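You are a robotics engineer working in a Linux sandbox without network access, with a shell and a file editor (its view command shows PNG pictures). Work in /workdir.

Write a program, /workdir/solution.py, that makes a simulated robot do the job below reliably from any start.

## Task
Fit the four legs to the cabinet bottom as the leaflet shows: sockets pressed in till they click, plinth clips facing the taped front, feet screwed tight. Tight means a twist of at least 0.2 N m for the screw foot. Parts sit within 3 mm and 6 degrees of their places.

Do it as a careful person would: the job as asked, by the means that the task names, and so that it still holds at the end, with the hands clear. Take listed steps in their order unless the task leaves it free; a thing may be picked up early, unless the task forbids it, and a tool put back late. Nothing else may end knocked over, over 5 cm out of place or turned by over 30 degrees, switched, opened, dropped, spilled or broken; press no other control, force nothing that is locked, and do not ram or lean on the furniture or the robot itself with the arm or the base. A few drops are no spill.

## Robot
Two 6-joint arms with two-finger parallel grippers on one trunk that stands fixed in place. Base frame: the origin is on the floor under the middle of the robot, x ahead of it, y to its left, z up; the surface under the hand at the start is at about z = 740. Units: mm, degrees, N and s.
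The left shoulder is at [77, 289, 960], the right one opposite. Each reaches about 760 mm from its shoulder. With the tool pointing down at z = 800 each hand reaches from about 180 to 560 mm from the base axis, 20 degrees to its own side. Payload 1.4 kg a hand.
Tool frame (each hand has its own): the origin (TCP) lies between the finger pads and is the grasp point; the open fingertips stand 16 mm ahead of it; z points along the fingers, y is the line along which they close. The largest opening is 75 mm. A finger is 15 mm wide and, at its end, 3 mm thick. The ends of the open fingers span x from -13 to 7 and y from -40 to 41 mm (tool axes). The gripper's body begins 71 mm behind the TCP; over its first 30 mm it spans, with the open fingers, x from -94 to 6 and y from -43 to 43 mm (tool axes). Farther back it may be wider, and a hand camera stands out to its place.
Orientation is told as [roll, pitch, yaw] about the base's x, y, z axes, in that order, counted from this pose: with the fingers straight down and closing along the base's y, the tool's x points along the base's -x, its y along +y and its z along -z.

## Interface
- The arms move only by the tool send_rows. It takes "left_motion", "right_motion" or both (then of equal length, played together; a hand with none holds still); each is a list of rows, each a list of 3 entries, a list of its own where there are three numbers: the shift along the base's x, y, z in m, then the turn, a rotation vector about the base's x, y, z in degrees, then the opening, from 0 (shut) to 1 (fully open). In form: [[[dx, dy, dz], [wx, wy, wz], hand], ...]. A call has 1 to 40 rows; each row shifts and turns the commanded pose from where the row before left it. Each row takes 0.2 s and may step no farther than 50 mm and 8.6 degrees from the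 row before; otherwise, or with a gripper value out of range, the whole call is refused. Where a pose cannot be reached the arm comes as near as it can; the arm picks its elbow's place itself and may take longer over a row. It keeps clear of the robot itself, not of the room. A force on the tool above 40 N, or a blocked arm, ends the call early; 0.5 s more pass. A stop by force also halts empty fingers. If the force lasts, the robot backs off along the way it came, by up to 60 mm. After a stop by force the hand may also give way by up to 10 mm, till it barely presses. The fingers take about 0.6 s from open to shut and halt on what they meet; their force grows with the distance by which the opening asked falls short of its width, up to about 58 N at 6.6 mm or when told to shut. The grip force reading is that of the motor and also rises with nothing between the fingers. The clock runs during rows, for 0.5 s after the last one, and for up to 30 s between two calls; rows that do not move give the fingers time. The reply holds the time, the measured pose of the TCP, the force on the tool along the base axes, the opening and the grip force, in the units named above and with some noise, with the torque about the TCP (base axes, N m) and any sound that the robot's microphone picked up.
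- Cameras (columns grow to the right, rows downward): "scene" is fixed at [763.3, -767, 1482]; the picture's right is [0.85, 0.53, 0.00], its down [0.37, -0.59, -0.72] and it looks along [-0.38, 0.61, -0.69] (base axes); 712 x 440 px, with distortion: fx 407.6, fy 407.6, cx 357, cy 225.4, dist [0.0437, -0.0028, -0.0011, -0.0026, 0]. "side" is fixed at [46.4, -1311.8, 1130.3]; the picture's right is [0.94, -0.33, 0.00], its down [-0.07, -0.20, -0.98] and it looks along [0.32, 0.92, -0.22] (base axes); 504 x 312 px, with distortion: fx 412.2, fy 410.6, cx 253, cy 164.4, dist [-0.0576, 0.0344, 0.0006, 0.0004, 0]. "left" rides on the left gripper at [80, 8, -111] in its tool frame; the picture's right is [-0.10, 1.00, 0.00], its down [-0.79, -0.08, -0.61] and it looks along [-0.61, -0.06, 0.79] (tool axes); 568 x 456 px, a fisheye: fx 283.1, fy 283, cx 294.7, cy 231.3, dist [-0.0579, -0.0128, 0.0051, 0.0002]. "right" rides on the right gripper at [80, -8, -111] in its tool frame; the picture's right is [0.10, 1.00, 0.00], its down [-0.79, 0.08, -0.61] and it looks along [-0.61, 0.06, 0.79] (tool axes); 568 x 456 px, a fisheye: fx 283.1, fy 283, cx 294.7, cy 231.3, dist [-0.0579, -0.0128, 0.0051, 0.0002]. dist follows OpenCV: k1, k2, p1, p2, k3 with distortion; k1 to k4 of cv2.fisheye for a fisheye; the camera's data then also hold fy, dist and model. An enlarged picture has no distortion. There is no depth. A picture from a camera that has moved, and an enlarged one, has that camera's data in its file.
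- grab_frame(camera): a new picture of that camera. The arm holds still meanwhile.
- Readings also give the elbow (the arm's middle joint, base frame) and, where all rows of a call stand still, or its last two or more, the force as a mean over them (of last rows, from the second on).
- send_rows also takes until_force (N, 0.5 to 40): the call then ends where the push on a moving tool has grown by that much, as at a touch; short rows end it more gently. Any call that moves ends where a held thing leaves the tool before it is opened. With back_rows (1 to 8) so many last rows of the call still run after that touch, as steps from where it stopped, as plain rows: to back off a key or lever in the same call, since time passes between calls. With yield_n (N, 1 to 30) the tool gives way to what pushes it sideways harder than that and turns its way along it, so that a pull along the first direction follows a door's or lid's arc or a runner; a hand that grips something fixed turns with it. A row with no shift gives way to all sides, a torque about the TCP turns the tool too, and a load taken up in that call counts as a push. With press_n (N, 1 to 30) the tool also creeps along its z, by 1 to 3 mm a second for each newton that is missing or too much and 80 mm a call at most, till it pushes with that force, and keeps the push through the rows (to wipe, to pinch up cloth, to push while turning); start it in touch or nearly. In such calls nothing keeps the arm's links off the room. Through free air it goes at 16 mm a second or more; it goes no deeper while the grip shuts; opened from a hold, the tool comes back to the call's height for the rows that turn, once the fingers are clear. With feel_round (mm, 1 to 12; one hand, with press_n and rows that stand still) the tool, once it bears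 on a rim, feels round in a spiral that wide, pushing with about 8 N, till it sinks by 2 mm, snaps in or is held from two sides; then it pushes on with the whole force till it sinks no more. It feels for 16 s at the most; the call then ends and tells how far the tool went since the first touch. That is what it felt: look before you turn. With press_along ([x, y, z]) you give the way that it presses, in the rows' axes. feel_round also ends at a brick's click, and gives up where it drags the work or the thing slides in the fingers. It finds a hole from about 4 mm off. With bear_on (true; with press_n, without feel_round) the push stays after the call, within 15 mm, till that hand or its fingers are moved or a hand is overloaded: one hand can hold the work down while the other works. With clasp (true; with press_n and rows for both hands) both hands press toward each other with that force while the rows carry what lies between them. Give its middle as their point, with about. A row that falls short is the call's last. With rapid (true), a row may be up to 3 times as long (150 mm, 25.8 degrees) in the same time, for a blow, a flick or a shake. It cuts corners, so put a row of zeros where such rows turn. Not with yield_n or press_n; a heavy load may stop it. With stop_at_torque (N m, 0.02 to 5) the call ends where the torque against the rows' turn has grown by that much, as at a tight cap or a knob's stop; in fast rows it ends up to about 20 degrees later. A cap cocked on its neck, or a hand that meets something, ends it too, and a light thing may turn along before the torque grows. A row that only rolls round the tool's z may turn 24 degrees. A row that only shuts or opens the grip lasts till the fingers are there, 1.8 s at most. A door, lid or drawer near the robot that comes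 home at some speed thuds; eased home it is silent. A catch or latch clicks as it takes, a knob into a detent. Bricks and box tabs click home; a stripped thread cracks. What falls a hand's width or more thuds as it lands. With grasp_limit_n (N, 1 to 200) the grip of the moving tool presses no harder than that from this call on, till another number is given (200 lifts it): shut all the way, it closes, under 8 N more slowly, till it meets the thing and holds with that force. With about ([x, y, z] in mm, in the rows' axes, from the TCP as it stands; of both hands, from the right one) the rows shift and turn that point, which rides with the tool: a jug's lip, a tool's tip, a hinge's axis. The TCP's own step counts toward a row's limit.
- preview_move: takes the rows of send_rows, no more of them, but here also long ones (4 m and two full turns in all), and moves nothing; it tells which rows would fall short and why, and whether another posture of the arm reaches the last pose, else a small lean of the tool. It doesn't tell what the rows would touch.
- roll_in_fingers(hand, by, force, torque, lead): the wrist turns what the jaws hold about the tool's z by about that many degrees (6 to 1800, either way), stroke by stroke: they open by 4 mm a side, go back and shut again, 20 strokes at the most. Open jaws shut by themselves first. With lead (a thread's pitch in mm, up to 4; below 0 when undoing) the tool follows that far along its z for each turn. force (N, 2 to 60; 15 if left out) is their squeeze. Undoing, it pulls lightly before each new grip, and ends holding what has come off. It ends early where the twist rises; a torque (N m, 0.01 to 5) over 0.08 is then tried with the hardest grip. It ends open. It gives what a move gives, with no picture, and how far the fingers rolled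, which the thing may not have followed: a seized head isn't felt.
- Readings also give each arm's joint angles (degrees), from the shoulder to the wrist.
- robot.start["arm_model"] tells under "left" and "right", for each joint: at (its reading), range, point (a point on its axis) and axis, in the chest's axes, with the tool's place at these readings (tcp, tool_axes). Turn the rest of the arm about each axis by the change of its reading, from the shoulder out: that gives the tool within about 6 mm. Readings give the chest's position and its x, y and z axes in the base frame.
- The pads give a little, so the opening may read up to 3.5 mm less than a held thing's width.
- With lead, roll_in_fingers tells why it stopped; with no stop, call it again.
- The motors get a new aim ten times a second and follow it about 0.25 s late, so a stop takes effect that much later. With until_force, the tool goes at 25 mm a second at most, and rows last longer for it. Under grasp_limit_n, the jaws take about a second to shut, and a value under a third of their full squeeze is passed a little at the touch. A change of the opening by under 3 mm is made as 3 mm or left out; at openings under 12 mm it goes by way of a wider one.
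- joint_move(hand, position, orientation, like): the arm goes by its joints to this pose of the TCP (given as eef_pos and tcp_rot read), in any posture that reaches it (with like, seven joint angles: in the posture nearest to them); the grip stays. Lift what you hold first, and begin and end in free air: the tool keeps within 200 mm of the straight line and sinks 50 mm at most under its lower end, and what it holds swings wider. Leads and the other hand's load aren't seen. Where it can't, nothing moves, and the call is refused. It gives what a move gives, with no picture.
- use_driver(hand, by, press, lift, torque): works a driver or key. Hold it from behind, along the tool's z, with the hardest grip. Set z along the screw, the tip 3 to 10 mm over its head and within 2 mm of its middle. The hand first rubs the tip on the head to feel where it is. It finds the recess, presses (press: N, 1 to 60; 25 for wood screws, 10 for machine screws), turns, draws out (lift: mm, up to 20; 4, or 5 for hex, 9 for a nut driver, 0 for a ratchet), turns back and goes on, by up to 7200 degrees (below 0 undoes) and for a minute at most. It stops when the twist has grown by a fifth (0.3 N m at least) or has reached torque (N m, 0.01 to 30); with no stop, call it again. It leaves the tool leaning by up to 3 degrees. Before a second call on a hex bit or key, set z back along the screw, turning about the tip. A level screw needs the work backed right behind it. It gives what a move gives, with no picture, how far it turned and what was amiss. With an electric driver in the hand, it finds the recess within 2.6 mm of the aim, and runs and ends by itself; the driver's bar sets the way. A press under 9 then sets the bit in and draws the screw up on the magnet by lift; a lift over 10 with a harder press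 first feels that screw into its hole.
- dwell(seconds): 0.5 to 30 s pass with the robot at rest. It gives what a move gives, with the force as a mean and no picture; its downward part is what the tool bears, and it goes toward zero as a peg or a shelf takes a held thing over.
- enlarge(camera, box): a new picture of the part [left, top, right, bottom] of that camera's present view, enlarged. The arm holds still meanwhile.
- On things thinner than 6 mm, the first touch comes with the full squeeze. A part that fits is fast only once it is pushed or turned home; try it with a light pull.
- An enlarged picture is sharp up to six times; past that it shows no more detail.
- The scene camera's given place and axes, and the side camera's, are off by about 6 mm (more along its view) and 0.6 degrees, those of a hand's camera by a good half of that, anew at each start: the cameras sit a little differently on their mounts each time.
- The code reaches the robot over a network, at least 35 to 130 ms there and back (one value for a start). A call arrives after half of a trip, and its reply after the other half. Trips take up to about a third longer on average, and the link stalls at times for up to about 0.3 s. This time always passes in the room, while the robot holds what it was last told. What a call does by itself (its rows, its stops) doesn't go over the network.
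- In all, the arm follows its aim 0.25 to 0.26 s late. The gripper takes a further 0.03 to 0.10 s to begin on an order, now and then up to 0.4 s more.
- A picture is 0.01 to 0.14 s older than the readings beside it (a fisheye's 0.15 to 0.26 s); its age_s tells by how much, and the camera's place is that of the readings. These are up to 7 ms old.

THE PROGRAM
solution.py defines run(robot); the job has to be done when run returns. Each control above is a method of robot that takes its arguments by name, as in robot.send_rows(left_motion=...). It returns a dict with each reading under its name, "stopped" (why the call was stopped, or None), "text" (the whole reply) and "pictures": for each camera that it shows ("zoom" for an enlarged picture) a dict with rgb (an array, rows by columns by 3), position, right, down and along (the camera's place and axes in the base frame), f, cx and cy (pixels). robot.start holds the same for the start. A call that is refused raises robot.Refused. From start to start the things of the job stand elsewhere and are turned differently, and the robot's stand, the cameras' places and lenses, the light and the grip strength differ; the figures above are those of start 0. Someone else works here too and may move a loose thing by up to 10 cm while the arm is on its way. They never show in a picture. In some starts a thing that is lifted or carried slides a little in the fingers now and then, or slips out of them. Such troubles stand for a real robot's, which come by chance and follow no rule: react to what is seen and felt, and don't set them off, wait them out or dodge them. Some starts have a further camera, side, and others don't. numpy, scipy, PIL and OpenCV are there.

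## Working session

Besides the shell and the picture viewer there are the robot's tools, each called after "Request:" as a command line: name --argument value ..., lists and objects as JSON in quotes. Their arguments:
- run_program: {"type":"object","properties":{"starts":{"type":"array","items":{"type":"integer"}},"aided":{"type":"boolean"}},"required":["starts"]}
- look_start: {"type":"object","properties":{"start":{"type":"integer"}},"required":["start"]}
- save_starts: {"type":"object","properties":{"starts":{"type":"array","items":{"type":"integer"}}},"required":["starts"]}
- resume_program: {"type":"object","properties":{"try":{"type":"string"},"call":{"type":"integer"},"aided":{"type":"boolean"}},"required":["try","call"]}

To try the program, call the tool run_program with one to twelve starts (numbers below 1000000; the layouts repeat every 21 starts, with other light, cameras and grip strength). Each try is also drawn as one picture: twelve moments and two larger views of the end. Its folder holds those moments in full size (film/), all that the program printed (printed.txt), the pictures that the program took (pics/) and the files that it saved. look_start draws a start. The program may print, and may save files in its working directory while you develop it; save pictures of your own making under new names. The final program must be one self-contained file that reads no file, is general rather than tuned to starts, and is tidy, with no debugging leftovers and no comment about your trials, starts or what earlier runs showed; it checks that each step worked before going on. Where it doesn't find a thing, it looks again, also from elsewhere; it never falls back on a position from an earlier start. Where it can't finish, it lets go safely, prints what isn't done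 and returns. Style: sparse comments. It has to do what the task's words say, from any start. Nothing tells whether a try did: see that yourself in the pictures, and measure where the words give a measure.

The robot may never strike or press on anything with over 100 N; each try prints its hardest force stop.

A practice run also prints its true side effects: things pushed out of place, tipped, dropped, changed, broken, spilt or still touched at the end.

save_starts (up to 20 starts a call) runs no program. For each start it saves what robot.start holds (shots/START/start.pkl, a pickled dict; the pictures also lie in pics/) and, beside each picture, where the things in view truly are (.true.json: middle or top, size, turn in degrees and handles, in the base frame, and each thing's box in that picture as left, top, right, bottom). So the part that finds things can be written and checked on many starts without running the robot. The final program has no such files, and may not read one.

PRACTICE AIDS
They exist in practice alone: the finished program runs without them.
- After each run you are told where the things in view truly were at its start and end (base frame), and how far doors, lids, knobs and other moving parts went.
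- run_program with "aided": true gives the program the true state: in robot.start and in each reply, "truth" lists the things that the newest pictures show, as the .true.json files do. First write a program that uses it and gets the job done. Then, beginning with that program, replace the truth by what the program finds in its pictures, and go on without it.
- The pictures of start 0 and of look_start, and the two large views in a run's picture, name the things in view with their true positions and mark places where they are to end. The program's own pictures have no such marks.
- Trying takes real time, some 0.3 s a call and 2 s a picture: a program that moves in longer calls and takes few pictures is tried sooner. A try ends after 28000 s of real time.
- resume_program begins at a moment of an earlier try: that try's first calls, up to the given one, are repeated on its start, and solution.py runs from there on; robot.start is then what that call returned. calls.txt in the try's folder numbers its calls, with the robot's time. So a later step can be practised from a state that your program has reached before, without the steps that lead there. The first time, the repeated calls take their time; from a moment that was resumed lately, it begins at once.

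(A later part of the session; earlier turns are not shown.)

```bash
cd /workdir && cat src/g_job.py
```

```text
# ---------------------------------------------------------------- getting about and looking

# x, y toward the arm's own side, z, heading and tilt of the tool, for a panel at x = 480, y = 0
SIDE_VIEWS = [(430, 190, 930, 55, 15), (330, 320, 940, 0, 0), (420, 470, 930, -50, 15), (470, 400, 920, -15, 15),
              (480, 240, 920, 15, 15)]
MIDDLE_VIEWS = [(420, 190, 950, -55, 15), (320, 60, 950, -20, 0), (480, 90, 945, -30, 15)]
TALLEST = BOARD_Z + 100


class Scout:
    """Moves the arms through free air, and keeps what is known of the bench up to date."""

    def __init__(self, robot):
        self.link = Link(robot)
        self.arms = [Arm(self.link, name) for name in HANDS]
        self.bench = Bench()
        self.parked = set()
        self.leaflet_finder = None
        self.random = np.random.default_rng(0)

    def headroom(self, arm):
        """A function that tells how high the hand and its load are over everything, for a pose of the tool."""
        points = hand_points(max(arm.opening, arm.width()))
        if arm.load:
            points = np.r_[points, apply(arm.held(), arm.load.shape.corners[::3])]
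        relief = Relief(self.bench, self.bench.parts(), 15, floor=PANEL_Z + 10 if arm.load else TALLEST)
        return lambda M: relief.clearance(apply(M, points))

    def travel(self, arm, M, wait=2):
        """Goes straight up, across and straight down to M, with the other arm out of the way."""
        for other in self.arms:
            if other is not arm:
                self.park(other)
        self.parked.discard(arm)
        self.route(arm, M).send(wait)

    def park(self, arm):
        if arm not in self.parked:
            self.route(arm, tool_pose((270, arm.side * 470, 980), arm.side * 35 * DEG, 6 * DEG)).send()
            self.parked.add(arm)

    def route(self, arm, M):
        step = offset(arm.pose_at(arm.aim), M)
        if norm(step[:2]) < 8 and norm(step[3:]) < 8 * DEG:
            return arm.glide(M, 20)
        headroom = self.headroom(arm)

        def climb(q):
            start, path = arm.pose_at(q), [q]
            while headroom(arm.pose_at(path[-1])) < 14 and len(path) < 12:
                path.append(arm.joints_for(arm.within_reach(raised(start, 16 * len(path))))[0])
            return path

        up, down = climb(arm.aim), climb(arm.joints_for(arm.within_reach(M))[0])
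        share = 0.5 - 0.5 * np.cos(np.linspace(0, np.pi, 25))[:, None]
        arch = 2 * np.sqrt(share * (1 - share)) * np.eye(6)[1]
        paths = [up[-1] + share * (down[-1] - up[-1]) - arch * lift * DEG for lift in (0, 3, 6, 10, 16, 24)]
        across = max(paths, key=lambda path: min(12, *(headroom(arm.pose_at(q)) for q in path)))
        for path in (up, across, down[::-1]):
            if len(path) > 1:
                arm.sweep(path[1:])
        return arm

    def view_from(self, arm, M):
        """A whole picture from M, or from as near to it as is safe."""
        headroom = self.headroom(arm)
        for _ in range(30):
            if arm.joints_for(M)[1] > 5 and headroom(M) > 14:
                break
            M = frame(10 * unit((380, arm.side * 280, 980) - M[:3, 3])) @ M
        self.travel(arm, M, 3)
        return arm.look()

    def viewpoints(self, part):
        """(arm, pose of the tool) for close looks at a part: the best first, and each from another side."""
        marks, others, options = apply(part.pose, part.shape.points[::8]), self.bench.parts(part), []
        for arm in self.arms:
            probe, headroom = self.link.whole[arm.name], self.headroom(arm)
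            probe.riders = arm.riders()
            for heading, tilt, back in itertools.product(np.arange(0, 360, 20) * DEG, (0, 20, 40), (0, 50, 100)):
                M = tool_pose(apply(level(*part.pose[:2, 3], 915, heading), -back * EX), heading, tilt * DEG)
                probe.pose = M @ arm.camera
                if arm.joints_for(M)[1] > 8 and headroom(M) > 14:
                    seen = probe.project(marks)[1] & ~probe.hidden(marks, others)
                    options.append((seen.mean() ** 2 / norm(probe.pose[:3, 3] - part.middle()), arm, M))
        chosen = []
        for _, arm, M in sorted(options, key=lambda option: -option[0]):
            if all(norm(apply(M, EYE) - apply(other, EYE)) > 120 for _, other in chosen):
                chosen.append((arm, M))
        return chosen

    def overview(self, arm, scatter=0):
        x, y = self.bench.panel.pose[:2, 3] if self.bench.panel else (440, 0)
        p = np.array([max(x, 400), y + arm.side * 90, 990]) + self.random.uniform(-scatter, scatter, 3) * (1, 1, 0.3)
        return self.view_from(arm, tool_pose(p, -arm.side * 30 * DEG, 15 * DEG))

    def calibrate(self, arm, scatter):
        """Learns the arm's errors by looking at the panel from many postures."""
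        bench = self.bench
        arm.forget()
        view = self.overview(arm, scatter)
        view.balance(white_gain(view.raw[view.raw[..., 2] >= np.percentile(view.raw[..., 2], 92)]))
        pose = find_panel(view)
        if bench.panel is None:
            bench.panel = Body(PANEL, pose)
            self.leaflet_finder = LeafletFinder(bench.panel)
            bench.leaflet = self.leaflet_finder.nearest_pose()
        arm.find_fingers([view])
        view.pose = bench.panel.pose @ inv(pose) @ view.pose
        share, information = sight_panel(view, bench.panel, rough=True)
        if share < 0.7:
            raise Trouble('the panel does not show')
        top = apply(bench.panel.pose, np.stack(np.broadcast_arrays(np.arange(-80, 81, 20), np.c_[-100:101:20], 0), -1))
        uv, seen = view.project(top)
        seen[seen] = ~view.hidden(top[seen], ())
        arm.gain = white_gain(view.colours(uv, view.raw)[seen])
        arm.calibrate(view, information)
        first, headroom = [view], self.headroom(arm)
        for q in panel_poses(arm, bench.panel, 11, lambda M: headroom(M) > 10):
            self.travel(arm, arm.pose_at(q), 3)
            view = arm.look()
            if len(first) < 4:
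                first.append(view)
                if len(first) == 4:
                    arm.find_fingers(first)
            share, information = sight_panel(view, bench.panel)
            if share > 0.78:
                arm.calibrate(view, information)
                self.leaflet_finder.add(view)
        if len(arm.sights) < 8 or arm.misfit() > 1.5:
            raise Trouble('the views of the panel disagree')
        arm.find_stretch()

    def prepare(self):
        for attempt in range(4):
            self.bench = Bench()
            try:
                for arm in self.arms:
                    self.calibrate(arm, 25 * attempt)
                    self.survey(arm.side)
                self.bench.leaflet = self.leaflet_finder.pose()
                if not self.follow_panel(self.arms[0]):
                    return
                print('The panel was moved during the calibration.')
            except Trouble as trouble:
                print(f'Calibration: {trouble}.')
        raise Trouble('the arms could not be calibrated')

    def follow_panel(self, arm):
        """Looks where the panel is, and moves what is on it along; tells whether it has gone far."""
        bench = self.bench
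        for attempt, viewer in enumerate([arm, *self.arms, *self.arms]):
            view = self.overview(viewer, 20 * attempt)
            for rough in (False, True):
                seen = Body(PANEL, find_panel(view, bench.panel.pose[:2, 3], 140) if rough else bench.panel.pose)
                fit([view], [seen], {seen: slack(12, 1, 0.2, 5)}, (), 25 if rough else 12, 2.5)
                pose = level(*seen.pose[:2, 3], PANEL_Z, yaw_of(seen.pose))
                on_it = [Body(part.shape, pose @ inv(bench.panel.pose) @ part.pose) for part in bench.on_panel()]
                fit([view], [seen], {seen: slack(5, 1, 0.2, 2)}, on_it, 4)
                if rate([view], seen, on_it)[0] > 0.65:
                    return bench.move_panel(level(*seen.pose[:2, 3], PANEL_Z, yaw_of(seen.pose))) > 5
        raise Trouble('the panel does not show')

    def survey(self, side, scatter=0):
        """Looks for loose parts on the left (1), in the middle (0) or on the right (-1)."""
        bench, views = self.bench, []
        x0, y0 = bench.panel.pose[:2, 3]
        for arm in self.arms:
            for x, y, z, heading, tilt in SIDE_VIEWS if side == arm.side else () if side else MIDDLE_VIEWS:
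                dx, dy, turned = self.random.uniform(-scatter, scatter, 3)
                arm.opening = FULL_OPENING
                place = (x + 0.7 * (x0 - 480) + dx, y0 + arm.side * y + dy, z)
                views.append(self.view_from(arm, tool_pose(place, (arm.side * heading + turned / 3) * DEG, tilt * DEG)))
                self.leaflet_finder.add(views[-1])
        near, far = sorted((y0 + side * 120, side * 640) if side else (y0 - 240, y0 + 240))
        for part in [part for part in bench.loose if near + 40 < part.middle()[1] < far - 40]:
            share = best_fit(nearest_views(views, part.middle()), part.kind, [part.pose], bench.bodies(part), 4)[0]
            if share < 0.45:
                bench.loose.remove(part)
        wanted = {kind: bench.missing(kind) for kind in KINDS}
        bench.loose += find_parts(views, (180, near), (800, far), wanted, bench.parts(), [bench.panel])

    def search(self, kind, pose):
        """Surveys the table, from this pose outward, till no part of the kind is missing."""
        sides = sorted((0, 1, -1), key=lambda side: abs(pose[1, 3] - self.bench.panel.pose[1, 3] - 380 * side))
        for scatter, side in itertools.product((15, 50, 80), sides):
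            self.survey(side, scatter)
            if not self.bench.missing(kind):
                return

    def sight_loose(self, arm, part):
        """Corrects a loose part's pose from close by."""
        view, others = arm.look(part.corners(), 25), self.bench.bodies(part)
        trials = []
        for pose in look_alikes(part.kind, part.pose):
            trial = Part(part.kind, pose)
            fit([view], [trial], {trial: slack(6, 2, 3, 10)}, others, 8)
            trials.append((*rate([view], trial, others), trial.pose))
        share, _, part.pose = max(trials, key=lambda trial: trial[1])
        if share < 0.45:
            self.bench.loose.remove(part)
            raise Lost('it is not where it was', part.pose)

    def recognise(self, arm, part, leg, within=6):
        """Looks at a part on its leg and corrects its pose; tells whether it shows there, or clearly within so many mm."""
        kind, others, trials = part.kind, self.bench.bodies(part), []
        view = arm.look(part.corners(), 30)
        for spin in (0, -12, 12) if kind is CLIP else (0,):
            seen = Part(kind, part.pose @ turn(EZ, spin * DEG))
            fit([view], [seen], {seen: slack(2, 4, 1.5, 4)}, others, 7)
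            trials.append((*rate([view], seen, others), seen))
        share, _, seen = max(trials, key=lambda trial: trial[1])
        if share < (0.65 if kind is FOOT else 0.55):
            share, seen = best_fit([view], kind, [seen.pose] + self.bench.mishaps(part, leg), others, 10)
        if share < 0.45 or norm(seen.pose[:2, 3] - part.pose[:2, 3]) > (within if share > 0.65 else 6):
            return False
        part.pose = seen.pose
        return True

    @staticmethod
    def sight_load(arm, view):
        """Corrects the load's pose in the hand; tells whether it has slid."""
        load, tool, before = arm.load, inv(arm.camera), arm.held()
        down, spin = -view.pose[2, :3], turn(EZ, 20 * DEG)
        poses = [load.pose, frame(7 * down) @ load.pose]
        poses += [tool @ turn(EY, angle * DEG) @ before for angle in (-12, 12)]
        if load.kind is TUBE:
            poses += [load.pose @ spin, load.pose @ inv(spin)]
        lever, trials = load.pose[:3, 3] - tool[:3, 3], []
        modes = [np.r_[axis * spread, 0, 0, 0] for axis, spread in zip(tool[:3, :3].T, (2, 0.7, 2))]
        modes += [np.r_[np.cross(axis, lever), axis] * spread * DEG for axis, spread in zip(tool[:3, :3].T, (1, 4, 1))]
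        modes.append(np.r_[0, 0, 0, load.pose[:3, 2]] * (0 if load.kind is SOCKET else 4 * DEG))
        for load.pose in poses:
            fit([view], [load], {load: np.linalg.inv(np.transpose(modes) @ modes)}, reach=4)
            shift, lean = np.linalg.norm((arm.held() - before)[:3, [3, 2]], axis=0)
            trials.append((rate([view], load)[1] * (1 + 0.35 * np.exp(-(shift / 4) ** 2 - (lean / (3 * DEG)) ** 2)), load.pose))
        load.pose = max(trials, key=lambda trial: trial[0])[1]
        change = offset(before, arm.held())
        return norm(change[:3]) > 5 or norm(change[3:]) > 7 * DEG

    def sight_seat(self, arm, leg, seat):
        """Looks at the load and at what takes it; returns the seat as this arm finds it, or None."""
        bench, kind = self.bench, arm.load.kind
        if kind is SOCKET:
            known, prior, view = bench.panel, slack(3, 1, 0.2, 0.7), arm.look()
        else:
            known = bench.fitted[SOCKET if kind is TUBE else TUBE, leg]
            prior = slack(3, 1, 0.3 if kind is TUBE else 1.0, 1.5)
            view = arm.look(np.r_[known.corners(), apply(arm.pose() @ arm.held(), arm.load.shape.corners)])
        if self.sight_load(arm, view):
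            raise Trouble('it lies differently in the fingers')
        seen, others = Body(known.shape, known.pose), bench.parts(known)
        fit([view], [seen], {seen: prior}, others, 6)
        change = seen.pose @ inv(known.pose)
        entry = seat[:3, 3] + EZ * ENTRY[kind]
        shift = apply(change, entry) - entry
        if rate([view], seen, others)[0] > 0.35 and norm(shift) < 7:
            return nudge(seat, np.r_[shift, 0, 0, yaw_of(change) if kind in (SOCKET, TUBE) else 0])
        return None


# ---------------------------------------------------------------- the job

LOOK_HEIGHT = 20.0
# Heights over the seat: the one to go for, and the one that shows that the part has gone in so far.
STAGES = {SOCKET: [(3, 7.2)], TUBE: [(11, 18)], CLIP: [(60, 67), (42, 49)], FOOT: [(10, 17)]}
PITCH = 4.0 / (2 * np.pi)
THREAD_LENGTH = 16.0
TIGHT_TWIST = 0.5


class Job(Scout):
    def __init__(self, robot):
        super().__init__(robot)
        self.origin = None
        self.failed = []
        self.stalls = self.presses = 0

    def legs(self, kind):
        """The legs that take this kind, the far ones first."""
        return sorted(LEGS[:kind.count], key=lambda leg: -apply(self.bench.panel.pose, (*leg, 0))[0])

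    def work(self):
        self.prepare()
        for kind in KINDS:
            if self.bench.missing(kind):
                self.search(kind, self.bench.whereabouts(kind))
            for leg in self.legs(kind):
                self.install(kind, leg)
        self.follow_panel(self.arm)
        for leg in self.legs(CLIP):
            self.square(leg)

    def install(self, kind, leg):
        """Goes on step by step, whatever happens on the way, till the part is seen to be home."""
< truncated lines 298-373 >
...       if not parts:
            raise Lost('none is in sight', self.bench.whereabouts(kind))
        part, arm, grasp = self.choose([part for part in self.bench.on_panel() if part in parts] or parts, leg)
        for _ in range(4):
            self.arm, arm.opening = arm, grasp.opening
            self.travel(arm, self.hover(part, grasp))
            self.sight_loose(arm, part)
            part, arm, grasp = self.choose([part], leg)
            step = offset(self.arm.pose(), part.pose @ grasp.pose)
            if arm is self.arm and norm(step[:2]) < 30 and norm(step[3:]) < 20 * DEG:
                break
        self.arm = arm
        self.take(part, grasp)
        self.bench.loose.remove(part)
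        self.origin = arm.pose(), part.corners()[:, 2].min()
        if not (self.has_entered(part, leg) and self.push_home(leg, self.bench.seat_of(part, leg))):
            arm.glide(raised(part.pose @ grasp.pose, 30), 10).send()

    def reach_for(self, part, grasp):
        """Brings the open fingers down beside the part; tells whether they got there."""
        arm, M, above = self.arm, part.pose @ grasp.pose, self.hover(part, grasp)
        arm.grasp, arm.opening = grasp, grasp.opening
        if norm(offset(arm.pose(), above) * (1, 1, 0, 100, 100, 100)) > 6:
            self.travel(arm, above, 1)
        arm.settle(above, within=1.5, tries=2)
        arm.glide(raised(M, 30), 10).glide(raised(M, 10), 10).glide(M, 5).send(free=False)
        if 4 < norm(offset(arm.pose(), M)[:3]) < 12:
            arm.settle(M, within=2.5, tries=2)
        return norm(offset(arm.pose(), M)[:3]) < 6

    def squeeze(self):
        arm = self.arm
        arm.grip(0).send(0, False)
        return -4.5 < arm.width() - arm.grasp.width < 1.5

    def take(self, part, grasp):
        arm = self.arm
        if not (self.reach_for(part, grasp) and self.squeeze()):
            self.failed.append(part.pose @ grasp.pose)
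            self.release()
            raise Trouble('the grasp missed')
        held = inv(grasp.pose)
        held[::2, 3] = (inv(arm.pose()) @ part.pose)[::2, 3]
        arm.load = Part(part.kind, inv(arm.camera) @ held)
        self.link.heard = ''

    def release(self):
        arm = self.arm
        arm.load = None
        arm.relax().queue([], 1).grip(arm.grasp.opening).glide(raised(arm.pose(), HOVER + 5)).send(2)

    def deliver(self, leg):
        arm, kind = self.arm, self.arm.load.kind
        planner = Planner(self.arms, self.bench, kind, [self.origin[0] @ arm.held()])
        goal = planner.destination(arm, arm.grasp.moved(inv(arm.held())), leg)
        if goal is None or self.stalls > 6:
            self.put_back()
            raise Trouble('it has to be taken anew')
        pose, final, steady = goal
        self.travel(arm, arm.carrying(raised(pose, LOOK_HEIGHT + (ENTRY[kind] if final else 5))))
        if final:
            self.insert(leg, pose)
        elif self.sight_load(arm, arm.look(apply(arm.pose() @ arm.held(), arm.load.shape.corners))):
            raise Trouble('it lies differently in the fingers')
        else:
            self.set_down(pose, steady)

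    def set_down(self, pose, steady=True):
        arm, kind = self.arm, self.arm.load.kind
        arm.glide(arm.carrying(raised(pose, 7))).send()
        arm.settle(arm.carrying(raised(pose, 7)), arm.held()[:3, 3], within=2, tries=2)
        arm.glide(arm.carrying(raised(pose, -3)), 3).send(free=False)
        if steady:
            self.bench.loose.append(Part(kind, pose))
        self.release()
        if not steady:
            raise Lost('it was left to settle', pose)

    def put_back(self):
        """Sets the load down where it was taken."""
        arm, (tool, ground) = self.arm, self.origin
        pose = tool @ arm.held()
        pose = raised(pose, ground - apply(pose, arm.load.shape.corners)[:, 2].min())
        self.failed.append(tool)
        self.stalls = 0
        self.travel(arm, arm.carrying(raised(pose, 30)))
        self.set_down(pose)

    def height(self, seat):
        return (self.arm.pose() @ self.arm.held())[2, 3] - seat[2, 3]

    def insert(self, leg, seat):
        """Lines the load up by eye and fits it; each stall shifts the next try a little."""
        arm, kind, stalls = self.arm, self.arm.load.kind, self.stalls
        found = self.sight_seat(arm, leg, seat)
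        if found is None and stalls % 2 == 0:
            self.stalls += not self.follow_panel(arm)
            raise Trouble('the seat does not show where it was')
        aside = 1.2 * np.sqrt(max(0, stalls - 1)) * np.array([np.cos(2.4 * stalls), np.sin(2.4 * stalls)])
        spin = (0, 0, 12, -12, 24, -24, 0)[stalls] * DEG if kind is TUBE else 0
        seat = nudge(seat if found is None else found, np.r_[aside, 0, 0, 0, spin])
        above = arm.carrying(raised(seat, ENTRY[kind] + 4))
        arm.glide(above, 6).send()
        arm.settle(above, arm.held()[:3, 3])
        if not (all(self.sink(seat, goal, limit) for goal, limit in STAGES[kind]) and self.push_home(leg, seat)):
            self.stalls += 1
            arm.relax().glide(arm.carrying(raised(seat, ENTRY[kind] + LOOK_HEIGHT)), 8).send(2)
            raise Trouble('it does not go in')

    def sink(self, seat, goal, limit):
        """Lowers the load toward one height; if it stays over the other, pushes, and then stirs it about."""
        arm = self.arm
        tip, push = arm.held()[:3, 3], 5
        if arm.load.kind is SOCKET:
            # Under a push the arm bends more than its motors tell, the more so the farther it reaches.
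            push, limit = 9, limit + 1 - 3 * (norm((seat[:3, 3] - arm.chain.base)[:2]) / 650) ** 2
        arm.glide(arm.carrying(raised(seat, goal)), 3).send(free=False)
        if self.height(seat) > limit:
            arm.bear((0, 0, -push), tip).send(free=False)
        if self.height(seat) > limit:
            for i in range(30):
                size, angle = 2 + i / 9, i * 36 * DEG
                arm.bear((size * np.cos(angle), size * np.sin(angle), -5), tip, 0.55 * np.sin(angle * 2 / 3), 1)
            arm.bear((0, 0, -push), tip).send(free=False)
        return self.height(seat) <= limit

    def push_home(self, leg, seat):
        """Takes a part that has entered to its seat and lets go; tells whether it had entered."""
        arm, kind = self.arm, self.arm.load.kind
        tip, part = arm.held()[:3, 3], Part(kind, seat)
        part.pose = self.bench.seat_of(part, leg)
        if kind is SOCKET:
            clicked = self.press_in()
            if not clicked and self.height(seat) > 8:
                return False
            # One that was home already can't click again.
            self.presses += 1
            part.home = clicked or self.presses > 2
            self.failed.append(arm.pose())
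        elif kind is FOOT:
            start = arm.pose() @ arm.held()
            part.pose = raised(part.pose, self.height(seat))
            self.wind([arm.carrying(start @ turn(EZ, -FIRST_TWIST * i / 7)) for i in range(1, 8)], tip, 4).send(free=False)
        else:
            arm.glide(arm.carrying(raised(seat, -2)), 6).send(free=False)
            arm.bear((0, 0, -8 if kind is TUBE else -4), tip).send(free=False)
            part.home = self.height(seat) < 2.5
        self.bench.fitted[kind, leg] = part
        arm.grasp = arm.grasp.moved(inv(arm.held()))
        self.release()
        return True

    def press_in(self):
        """Presses a socket harder and harder, easing off in between; tells whether it has clicked home."""
        arm, tip = self.arm, self.arm.held()[:3, 3]
        for push in (22, 28, 33):
            arm.bear((0, 0, -push), tip, rows=4).queue([], 3).bear((0, 0, -3), tip).send(2, False)
            if 'snap' in self.link.heard or 'click' in self.link.heard:
                return True
        return False

    def wind(self, poses, point, push, twist=0.0):
        """Queues these poses of the tool, with a downward push and a clockwise twist at this point of it."""
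        arm = self.arm
        path = [arm.chain.solve(arm.reading_for(M))[0] for M in poses]
        return arm.follow(path, (0, 0, -push), point, -twist)

    def sight_fitted(self, part, leg):
        """Corrects the pose of a part that should be on its leg, looking from elsewhere if need be."""
        if not self.recognise(self.arm, part, leg):
            self.follow_panel(self.arm)
            for arm, M in self.viewpoints(part)[:3]:
                self.travel(arm, M, 3)
                if self.recognise(arm, part, leg, 25):
                    return
            raise Lost('it is not on its leg', part.pose)

    def has_entered(self, part, leg):
        return (self.bench.miss(part, leg) < (7, STAGES[part.kind][-1][1] + 2, 9, 15)).all()

    def inspect(self, part, leg):
        """Tells whether a part is seen to be home, as it was felt to be."""
        self.sight_fitted(part, leg)
        limits = (6, 5 if part.kind is FOOT else 3.5, 4.5, 3.5 if part.kind is CLIP else 30)
        part.home &= (abs(self.bench.miss(part, leg)) < limits).all()
        if part.home:
            part.pose = self.bench.seat_of(part, leg)
        return part.home

    def tighten(self, part, leg):
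        """Screws a foot down stroke by stroke, slowly near the end, till it is tight."""
        seat = self.bench.seat_of(part, leg)
        self.arm, grasp, first, last = Planner(self.arms, self.bench, FOOT).stroke(seat, self.arm)
        arm, tip = self.arm, inv(grasp.pose)[:3, 3]
        arm.grasp, arm.opening = grasp, grasp.opening
        part.pose = frame(part.pose[:3, 3], seat[:3, :3]) @ turn(EZ, first)
        self.travel(arm, self.hover(part, grasp))
        self.sight_fitted(part, leg)
        if not self.has_entered(part, leg):
            return
        x, y, z = part.pose[:3, 3]
        yaw, left = first, min(z - seat[2, 3], THREAD_LENGTH) / PITCH

        def at(angle, to_go):
            return frame((x, y, seat[2, 3] + PITCH * max(0, to_go)), seat[:3, :3]) @ turn(EZ, angle) @ grasp.pose

        def turned(meant):
            return meant / 2 + wrap(yaw - meant / 2 - yaw_of(inv(seat) @ arm.pose() @ inv(grasp.pose)))

        part.pose = at(yaw, left) @ inv(grasp.pose)
        there, creeping = self.reach_for(part, grasp), 0
        for _ in range(120):
            if not there or arm.opening and not self.squeeze() or left < -3 * np.pi:
                self.release()
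                raise Trouble('the foot does not turn with the fingers')
            yaw -= turned(0)
            if creeping:
                axis = arm.pose() @ frame(tip)
                self.wind([nudge(axis, np.r_[np.zeros(5), -0.5 * DEG]) @ frame(-tip)], tip, 3, TIGHT_TWIST).send(2, False)
                gone = turned(0)
                part.home = gone < 0.4 * DEG and arm.twist() > 0.7 * TIGHT_TWIST
                creeping = creeping - 1 if arm.twist() < 0.4 * TIGHT_TWIST else 3
            else:
                near = left < 210 * DEG
                span, pace = (yaw - last, 3 * DEG) if near else (min(yaw - last, left - 190 * DEG), 8 * DEG)
                self.wind([at(yaw - step, left - step) for step in np.r_[pace / 2:span:pace, span]], tip, 3)
                creeping = 3 * arm.send(free=False, stop_at_torque=0.15 if near else 0.3)
                gone = turned(span)
            yaw, left = yaw - gone, left - gone
            part.pose = at(yaw, left) @ inv(grasp.pose)
            if part.home:
                break
            if yaw < last + 2 * DEG:
                back = np.linspace(yaw, first, int((first - yaw) / (8.2 * DEG)) + 2)[1:]
                arm.relax().grip(grasp.width + 12)
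                self.wind([at(angle, left) for angle in back], tip, 0).queue([], 2)
                yaw = first
        self.release()

    def square(self, leg):
        """Screwing a foot on can shake the clip under it round; this makes sure that it faces the front."""
        clip, self.failed = self.bench.fitted[CLIP, leg], []
        for attempt in range(8):
            clip.home = False
            try:
                for self.arm, M in self.viewpoints(clip)[:1]:
                    self.arm.opening = FULL_OPENING
                    self.travel(self.arm, M, 3)
                self.sight_fitted(clip, leg)
                clip.home = self.bench.miss(clip, leg)[3] < (3 if attempt < 3 else 4.5)
                if clip.home:
                    return
                self.push_round(clip, leg)
            except (Trouble, np.linalg.LinAlgError) as trouble:
                print(f'clip at {leg}: {trouble}.')

    def push_round(self, clip, leg):
        """Turns a clip toward the front with the shut fingertips, step by step and by eye."""
        seat = self.bench.seat_of(clip, leg)
        side = np.sign(yaw_of(inv(seat) @ clip.pose))

        def error():
            return side * yaw_of(inv(seat) @ clip.pose)

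        def at(angle):
            return frame((*middle, seat[2, 3]), seat[:3, :3]) @ turn(EZ, side * angle)

        middle = clip.pose[:2, 3]
        clip.pose = at(error())
        options = Planner(self.arms, self.bench, CLIP).pushes(clip, leg, side)
        if not options:
            raise Trouble('no room to turn it')
        _, arm, push, start = min(options, key=lambda option: option[0] + self.reluctance(clip.pose @ option[2].pose))
        self.failed.append(clip.pose @ push.pose)
        self.arm, arm.grasp, arm.opening = arm, push, 0
        self.travel(arm, clip.pose @ start.pose)
        arm.settle(clip.pose @ start.pose, within=1.5, tries=2)
        self.recognise(arm, clip, leg)
        middle, first = clip.pose[:2, 3], error()
        angle = first + PUSH_GAP
        try:
            arm.glide(at(angle) @ push.pose, 4).send(free=False)
            while error() > 1.2 * DEG and angle > -PUSH_GAP:
                angle -= error()
                arm.glide(at(angle) @ push.pose, 2).send(2, False)
                clip.pose = at(min(error(), angle))
                self.recognise(arm, clip, leg)
        finally:
            arm.glide(at(angle + PUSH_GAP) @ push.pose, 4).glide(at(first) @ start.pose, 6)
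            arm.glide(raised(at(first) @ start.pose, 115)).send()

    def clear_away(self):
        if self.arm.load:
            self.put_back()
        elif self.arm.opening == 0:
            self.release()
        for arm in self.arms:
            self.park(arm)

    def report(self):
        done = [key for key, part in self.bench.fitted.items() if part.home]
        undone = [f'{kind.name} at {leg}' for kind in KINDS for leg in LEGS[:kind.count] if (kind, leg) not in done]
        print('Not done: ' + ', '.join(undone) if undone else 'All four legs are fitted.')


def run(robot):
    job = Job(robot)
    for stage in (job.work, job.clear_away):
        try:
            stage()
        except (Trouble, np.linalg.LinAlgError) as trouble:
            print(f'Giving up: {trouble}.')
    job.report()
```

```bash
cd /workdir && sed -n 294,378p src/g_job.py; cat src/trace.py
```

```text
            self.square(leg)

    def install(self, kind, leg):
        """Goes on step by step, whatever happens on the way, till the part is seen to be home."""
        self.failed, self.stalls, self.presses, lost, searches = [], 0, 0, None, 0
        for _ in range(60):
            try:
                if self.arm.opening == 0 and not self.arm.load:
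                    self.release()
                if lost is not None:
                    searches += 1
                    self.bench.fitted.pop((kind, leg), None)
                    self.search(kind, lost)
                    if self.bench.missing(kind):
                        self.suspect(kind, leg, lost)
                    lost = None
                if self.advance(kind, leg):
                    return
            except (Trouble, np.linalg.LinAlgError) as trouble:
                print(f'{kind.name} at {leg}: {trouble}.')
                lost = getattr(trouble, 'pose', lost)
                if searches > 5:
                    break
        raise Trouble(f'the {kind.name} at {leg} could not be fitted')

    def suspect(self, kind, leg, pose):
        """A part that was lost close to its leg is taken to be on it; tells whether that is so here."""
        part = Part(kind, pose)
        near = self.bench.miss(part, leg)[0] < 40
        if near:
            self.bench.fitted[kind, leg] = Part(kind, self.bench.seat_of(part, leg))
        return near

    def advance(self, kind, leg):
        """Takes the step that is due; tells whether the part is home."""
        bench, part = self.bench, self.bench.fitted.get((kind, leg))
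        if self.arm.load:
            try:
                self.deliver(leg)
            except Lost as slip:
                if not self.suspect(kind, leg, slip.pose):
                    raise
        elif part is None:
            self.fetch(kind, leg)
        elif self.inspect(part, leg):
            return True
        elif kind is FOOT and self.has_entered(part, leg):
            self.tighten(part, leg)
        else:
            bench.loose.append(bench.fitted.pop((kind, leg)))
        return False

    def reluctance(self, tool):
        """The extra cost of a pose of the tool that is like failed ones."""
        return 4 * sum(norm(M[:3, 3] - tool[:3, 3]) < 25 and norm(M[:3, :3] - tool[:3, :3]) < 0.4 for M in self.failed) ** 2

    def choose(self, parts, leg):
        """The best (part, arm, grasp); loose neighbours are ignored if need be."""
        here = self.arm.pose()

        def extra(arm, tool):
            return self.reluctance(tool) + (min(0.5, norm(here[:3, :3] - tool[:3, :3])) if arm is self.arm else 1)

        for unsteady, crowded in ((False, False), (True, False), (True, True)):
            planner = Planner(self.arms, self.bench, parts[0].kind, [part.pose for part in parts if unsteady])
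            ways = [(cost + extra(arm, part.pose @ grasp.pose), part, arm, grasp) for part in parts for cost, arm, grasp
                    in planner.ways(part, leg, self.bench.fitted.values() if crowded else self.bench.parts(part))]
            if ways:
                return min(ways, key=lambda way: way[0])[1:]
        self.bench.loose.remove(parts[0])
        raise Lost('none can be reached', parts[0].pose)

    def hover(self, part, grasp):
        """The tool's pose over a grasp, with the fingertips clear of the part."""
        tips = apply(part.pose, grasp.points[:len(FINGER_POINTS)])[:, 2].min()
        return self.arm.within_reach(raised(part.pose @ grasp.pose, max(HOVER, part.corners()[:, 2].max() + 14 - tips)))

    def fetch(self, kind, leg):
        parts = [part for part in self.bench.loose if part.kind is kind]
        if not parts:
            raise Lost('none is in sight', self.bench.whereabouts(kind))
        part, arm, grasp = self.choose([part for part in self.bench.on_panel() if part in parts] or parts, leg)
        for _ in range(4):
            self.arm, arm.opening = arm, grasp.opening
            self.travel(arm, self.hover(part, grasp))

import sys, pickle, time, os, traceback, builtins
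np.set_printoptions(precision=1, suppress=True, linewidth=200)
T = dict(calls=0, t=0.0, share=0.0, view=None, job=None, truth={}, log=[], t0=time.time(), n=0, stop=None)
OUT = globals().get('OUT', '.')
_f = open(OUT + '/dev.txt', 'w')
def say(*a): builtins.print('%4d %4.0f' % (T['calls'], T['t']), *a, file=_f, flush=True)
def print(*a):
    say('>>>', *a)
    if not str(a[0]).split(' ')[1:2] == ['at']: builtins.print(*a)
def show(d): return np.round(np.r_[d[:3], d[3:] / DEG], 1)
def where(M): return '(%.1f %.1f %.1f y%.1f l%.1f)' % (*M[:3, 3], yaw_of(M) / DEG, lean_of(M) / DEG)
def hand(arm, M): return '%s(%.0f %.0f %.0f h%.0f t%.0f r%.0f room%.0f)' % (arm.name[0], *M[:3, 3], np.arctan2(-M[0, 1], M[1, 1]) / DEG, np.arctan2(-M[2, 0], -M[2, 2]) / DEG, np.arcsin(M[2, 1]) / DEG, arm.joints_for(M)[1])
def forces(arm): r = arm.link.reply; return 'F%s T%.2f w%.1f' % (np.array(r[arm.name + '_ft_force']), r[arm.name + '_ft_torque'][2], arm.width())
def snap(tag, bodies, others=(), view=None):
    view = view or T['view']; scale = 1.4 if view.model == 'fisheye' else 1
    im = cv2.resize((255 * (view.raw[:, :, ::-1] / 255.) ** 0.7).astype(np.uint8), None, fx=scale, fy=scale, interpolation=cv2.INTER_CUBIC)
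    for b in bodies:
        e = Edges(view, b, [o for o in list(bodies) + list(others) if o not in view.riders], 1)
        for u, o in zip(e.uv, e.outer) if e.count else ():
            x, y = np.rint((u + .5) * scale - .5).astype(int); im[max(y, 0):y + 2, max(x, 0):x + 2] = (0, 255, 0) if o else (255, 0, 255)
    cv2.putText(im, '%d %s' % (T['calls'], tag), (5, 20), 0, .7, (0, 0, 255), 2)
    cv2.imwrite(OUT + '/s%04d_%s.jpg' % (T['calls'], tag), im, [cv2.IMWRITE_JPEG_QUALITY, 85])
def truly(p):
    near = [t for t in T['truth'] if p.kind.name in t['name']]
    if not near: return ''
    t = min(near, key=lambda t: norm(np.array(t['centre']) - p.middle()))
    return 'TRUE d%s y%s t%s' % (np.array(t['centre']) - p.middle(), t['yaw'], t['tilt'])
def hook(owner, name, before=None, after=None):
    raw = owner.__dict__[name]; static = isinstance(raw, staticmethod); f = raw.__func__ if static else raw
    def g(*a, **k):
        s = before(*a, **k) if before else None; r = None
        try:
            r = f(*a, **k); return r
        finally:
            try:
                if after: after(s, r, *a, **k)
            except Exception: say('TRACE', name, traceback.format_exc(limit=-1))
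    setattr(owner, name, staticmethod(g) if static else g)
def _called(s, r, self, name, **k):
    T['calls'] += 1; r = r or {}; T['t'] = r.get('t', T['t'])
    if r.get('truth'): T['truth'] = r['truth'] if isinstance(r['truth'], list) else r['truth'].get('things', [])
    if r.get('stopped') or r.get('heard'): say('   !', r.get('stopped') and r['stopped'][:90], r.get('heard') or '')
    T['log'].append((T['calls'], name, k, {a: b for a, b in r.items() if a not in ('pictures', 'text')}))
def _calling(self, name, **k):
    if T.get('since') and T['t'] - T['since'] > T.get('patience', 450): T['since'] = None; print('OUT OF PATIENCE'); raise Enough
hook(Link, 'call', _calling, _called)
def _looked(s, r, self, *a):
    if r is None: return
    T['view'] = r
    if T['job'].bench.loose or T['job'].bench.fitted:
        with open(OUT + '/views.pkl', 'ab') as f: pickle.dump(dict(call=T['calls'], arm=self.name, pose=r.pose, gain=self.gain, camera=self.camera, width=self.width(), load=self.load and (self.load.kind.name, self.load.pose), bench=benchdata(T['job'].bench), png=cv2.imencode('.png', r.raw)[1], cam=(r.focal, r.centre, r.model, r.dist)), f)
hook(Arm, 'look', None, _looked)
_rate, _fit = rate, fit
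def rate(views, body, others=()):
    r = _rate(views, body, others); T['share'], T['rated'] = r[0], body; return r
def share(b, others=()): return '%.2f' % _rate([T['view']], b, others)[0]
def benchdata(B): return dict(panel=B.panel.pose, leaflet=B.leaflet, loose=[(p.kind.name, p.pose) for p in B.loose], fitted=[(k.name, l, p.pose, p.home) for (k, l), p in B.fitted.items()])
def keep(job):
    pickle.dump(dict(bench=benchdata(job.bench), start={k: v for k, v in T['start'].items()}, parked=[a.name for a in job.parked], arm=job.arm.name,
        arms={a.name: {k: getattr(a, k) for k in ('errors', 'gain', 'camera', 'sights', 'q', 'aim', 'command', 'heading', 'play', 'opening')} for a in job.arms}), open(OUT + '/state%04d.pkl' % T['calls'], 'wb'))
    pickle.dump(T['log'], open(OUT + '/log.pkl', 'wb'))
class Enough(BaseException): pass
def _install(self, kind, leg):
    say('==', kind.name, leg, 'real %.0f' % (time.time() - T['t0'])); keep(self); T['n'] += 1; T['since'] = T['t']
    if T['stop'] and T['stop'](kind, leg): raise Enough
hook(Job, 'install', _install)
hook(Scout, 'calibrate', None, lambda s, r, self, arm, sc: say('calibrated', arm.name, len(arm.sights), arm.sights and '%.2f' % arm.misfit(), self.bench.panel and where(self.bench.panel.pose)))
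hook(Scout, 'survey', None, lambda s, r, self, *a: say('survey', a, ' '.join('%s(%.0f %.0f l%.0f)' % (p.kind.name[0], *p.middle()[:2], lean_of(p.pose) / DEG) for p in self.bench.loose)))
hook(Scout, 'follow_panel', lambda self, arm: self.bench.panel.pose, lambda s, r, self, arm: (say('panel', show(offset(s, self.bench.panel.pose)), '%.2f' % T['share']), snap('panel', self.bench.bodies())))
hook(Job, 'choose', lambda *a: time.process_time(), lambda s, r, self, *a: r and say(' choose', where(r[0].pose), hand(r[1], r[0].pose @ r[2].pose), 'w%.0f' % r[2].width, 'cpu %.1f' % (time.process_time() - s)))
hook(Scout, 'sight_loose', lambda self, arm, p: p.pose, lambda s, r, self, arm, p: (say(' loose', show(offset(s, p.pose)), share(p, self.bench.bodies(p)), truly(p)), snap('loose', [p], self.bench.bodies(p))))
hook(Job, 'reach_for', None, lambda s, r, self, p, g: say(' reach', r, show(offset(p.pose @ g.pose, self.arm.pose()))))
hook(Job, 'squeeze', None, lambda s, r, self: say(' squeeze', r, forces(self.arm)))
hook(Scout, 'sight_load', lambda arm, v: arm.held(), lambda s, r, arm, v: (say(' load', r, show(offset(s, arm.held())), share(arm.load), truly(Part(arm.load.kind, arm.pose() @ arm.held()))), snap('load', [arm.load])))
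hook(Scout, 'sight_seat', None, lambda s, r, self, arm, leg, seat: T['rated'] is not arm.load and (say(' seat', r is not None and show(offset(seat, r)), '%.2f' % T['share'], show(offset(self.bench.panel.pose if arm.load.kind is SOCKET else self.bench.fitted[SOCKET if arm.load.kind is TUBE else TUBE, leg].pose, T['rated'].pose))), snap('load', [arm.load, T['rated']], [b for b in self.bench.parts() if norm(b.pose[:3, 3] - T['rated'].pose[:3, 3]) > 8])))
hook(Planner, 'destination', lambda *a: time.process_time(), lambda s, r, self, arm, g, leg: say(' dest', r and (r[1], r[2], where(r[0]), hand(arm, r[0] @ g.pose)), 'cpu %.1f' % (time.process_time() - s)))
hook(Planner, 'stroke', None, lambda s, r, self, seat, a: r and say(' stroke', hand(r[0], seat @ turn(EZ, r[2]) @ r[1].pose), 'span %.0f' % ((r[2] - r[3]) / DEG)))
def _rel(job, seat): return show(offset(seat, job.arm.pose() @ job.arm.held()))
hook(Job, 'sink', lambda self, seat, *a: (T['calls'], _rel(self, seat)), lambda s, r, self, seat, *a: say(' sink', r, s[1], '->', self.arm.load and _rel(self, seat), 'calls', T['calls'] - s[0], forces(self.arm)))
hook(Job, 'press_in', None, lambda s, r, self: say(' press', r, self.arm.load and where(inv(self.bench.panel.pose) @ self.arm.pose() @ self.arm.held()), forces(self.arm)))
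def _release(self):
    a = self.arm; say(' release', a.load and where(inv(self.bench.panel.pose) @ a.pose() @ a.held()), forces(a))
hook(Job, 'release', _release)
hook(Scout, 'recognise', None, lambda s, r, self, arm, p, leg, *a: (say(' fitted', r, show(offset(self.bench.seat_of(p, leg), p.pose)), share(p, self.bench.bodies(p)), truly(p)), snap('fitted', [p], self.bench.bodies(p))))
def _square(self, leg):
    say('== square', leg, 'real %.0f' % (time.time() - T['t0'])); keep(self); T['since'] = T['t']
hook(Job, 'square', _square)
hook(Job, 'push_round', None, lambda s, r, self, p, leg: say(' pushed', hand(self.arm, p.pose @ self.arm.grasp.pose), 'cost %.1f' % self.arm.grasp.cost, self.arm.grasp.pose[:3, 3]))
def _tighten(self, *a): T['turning'] = True
hook(Job, 'tighten', _tighten, lambda s, r, self, p, leg: (T.pop('turning'), say(' tight', p.home, '%.1f' % (p.pose[2, 3] - PANEL_Z - 82))))
hook(Arm, 'send', lambda self, *a, **k: (self.pose(), len(self.rows)), lambda s, r, self, *a, **k: T.get('turning') and self.opening == 0 and s[1] != 2 and say('   turn', s[1], show(offset(s[0], self.pose()))[[2, 5]], forces(self)))
def restore(robot, path):
    D = pickle.load(open(path, 'rb')); K = {k.name: k for k in KINDS}; B = D['bench']
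    class F: start = D['start']
    job = Job(F); job.link.robot, job.link.reply = robot, robot.start; T['start'] = D['start']; T['calls'] = int(path[-8:-4])
    for a in job.arms:
        for k, v in D['arms'][a.name].items(): k == 'lag' or setattr(a, k, v)
        if len(a.sights): a.find_stretch()
        if a.name in D['parked']: job.parked.add(a)
        if a.name == D['arm']: job.arm = a
    job.bench.panel, job.bench.leaflet, job.bench.loose = Body(PANEL, B['panel']), B['leaflet'], [Part(K[k], M) for k, M in B['loose']]
    for k, l, M, home in B['fitted']: p = job.bench.fitted[K[k], l] = Part(K[k], M); p.home = home
    job.leaflet_finder = LeafletFinder(job.bench.panel); job.prepare = lambda: None
    done = {key for key, p in job.bench.fitted.items() if p.home}; legs = job.legs; job.legs = lambda kind: [l for l in legs(kind) if (kind, l) not in done or T.get('final')]
    _fp = job.follow_panel
    def fp(arm):
        T['final'] = sys._getframe(1).f_code.co_name == 'work' or T.get('final'); return _fp(arm)
    job.follow_panel = fp
    return job
def traced(robot, state=None, stop=None):
    T['start'] = robot.start; T['stop'] = stop
    job = T['job'] = restore(robot, state) if state else Job(robot)
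    for stage in (job.work, job.clear_away):
        try: stage()
        except (Trouble, np.linalg.LinAlgError) as trouble: print(f'Giving up: {trouble}.')
        except Enough: pass
        except Exception: print(traceback.format_exc(limit=-4))
    job.report(); keep(job); say('END real %.0f' % (time.time() - T['t0']))
```

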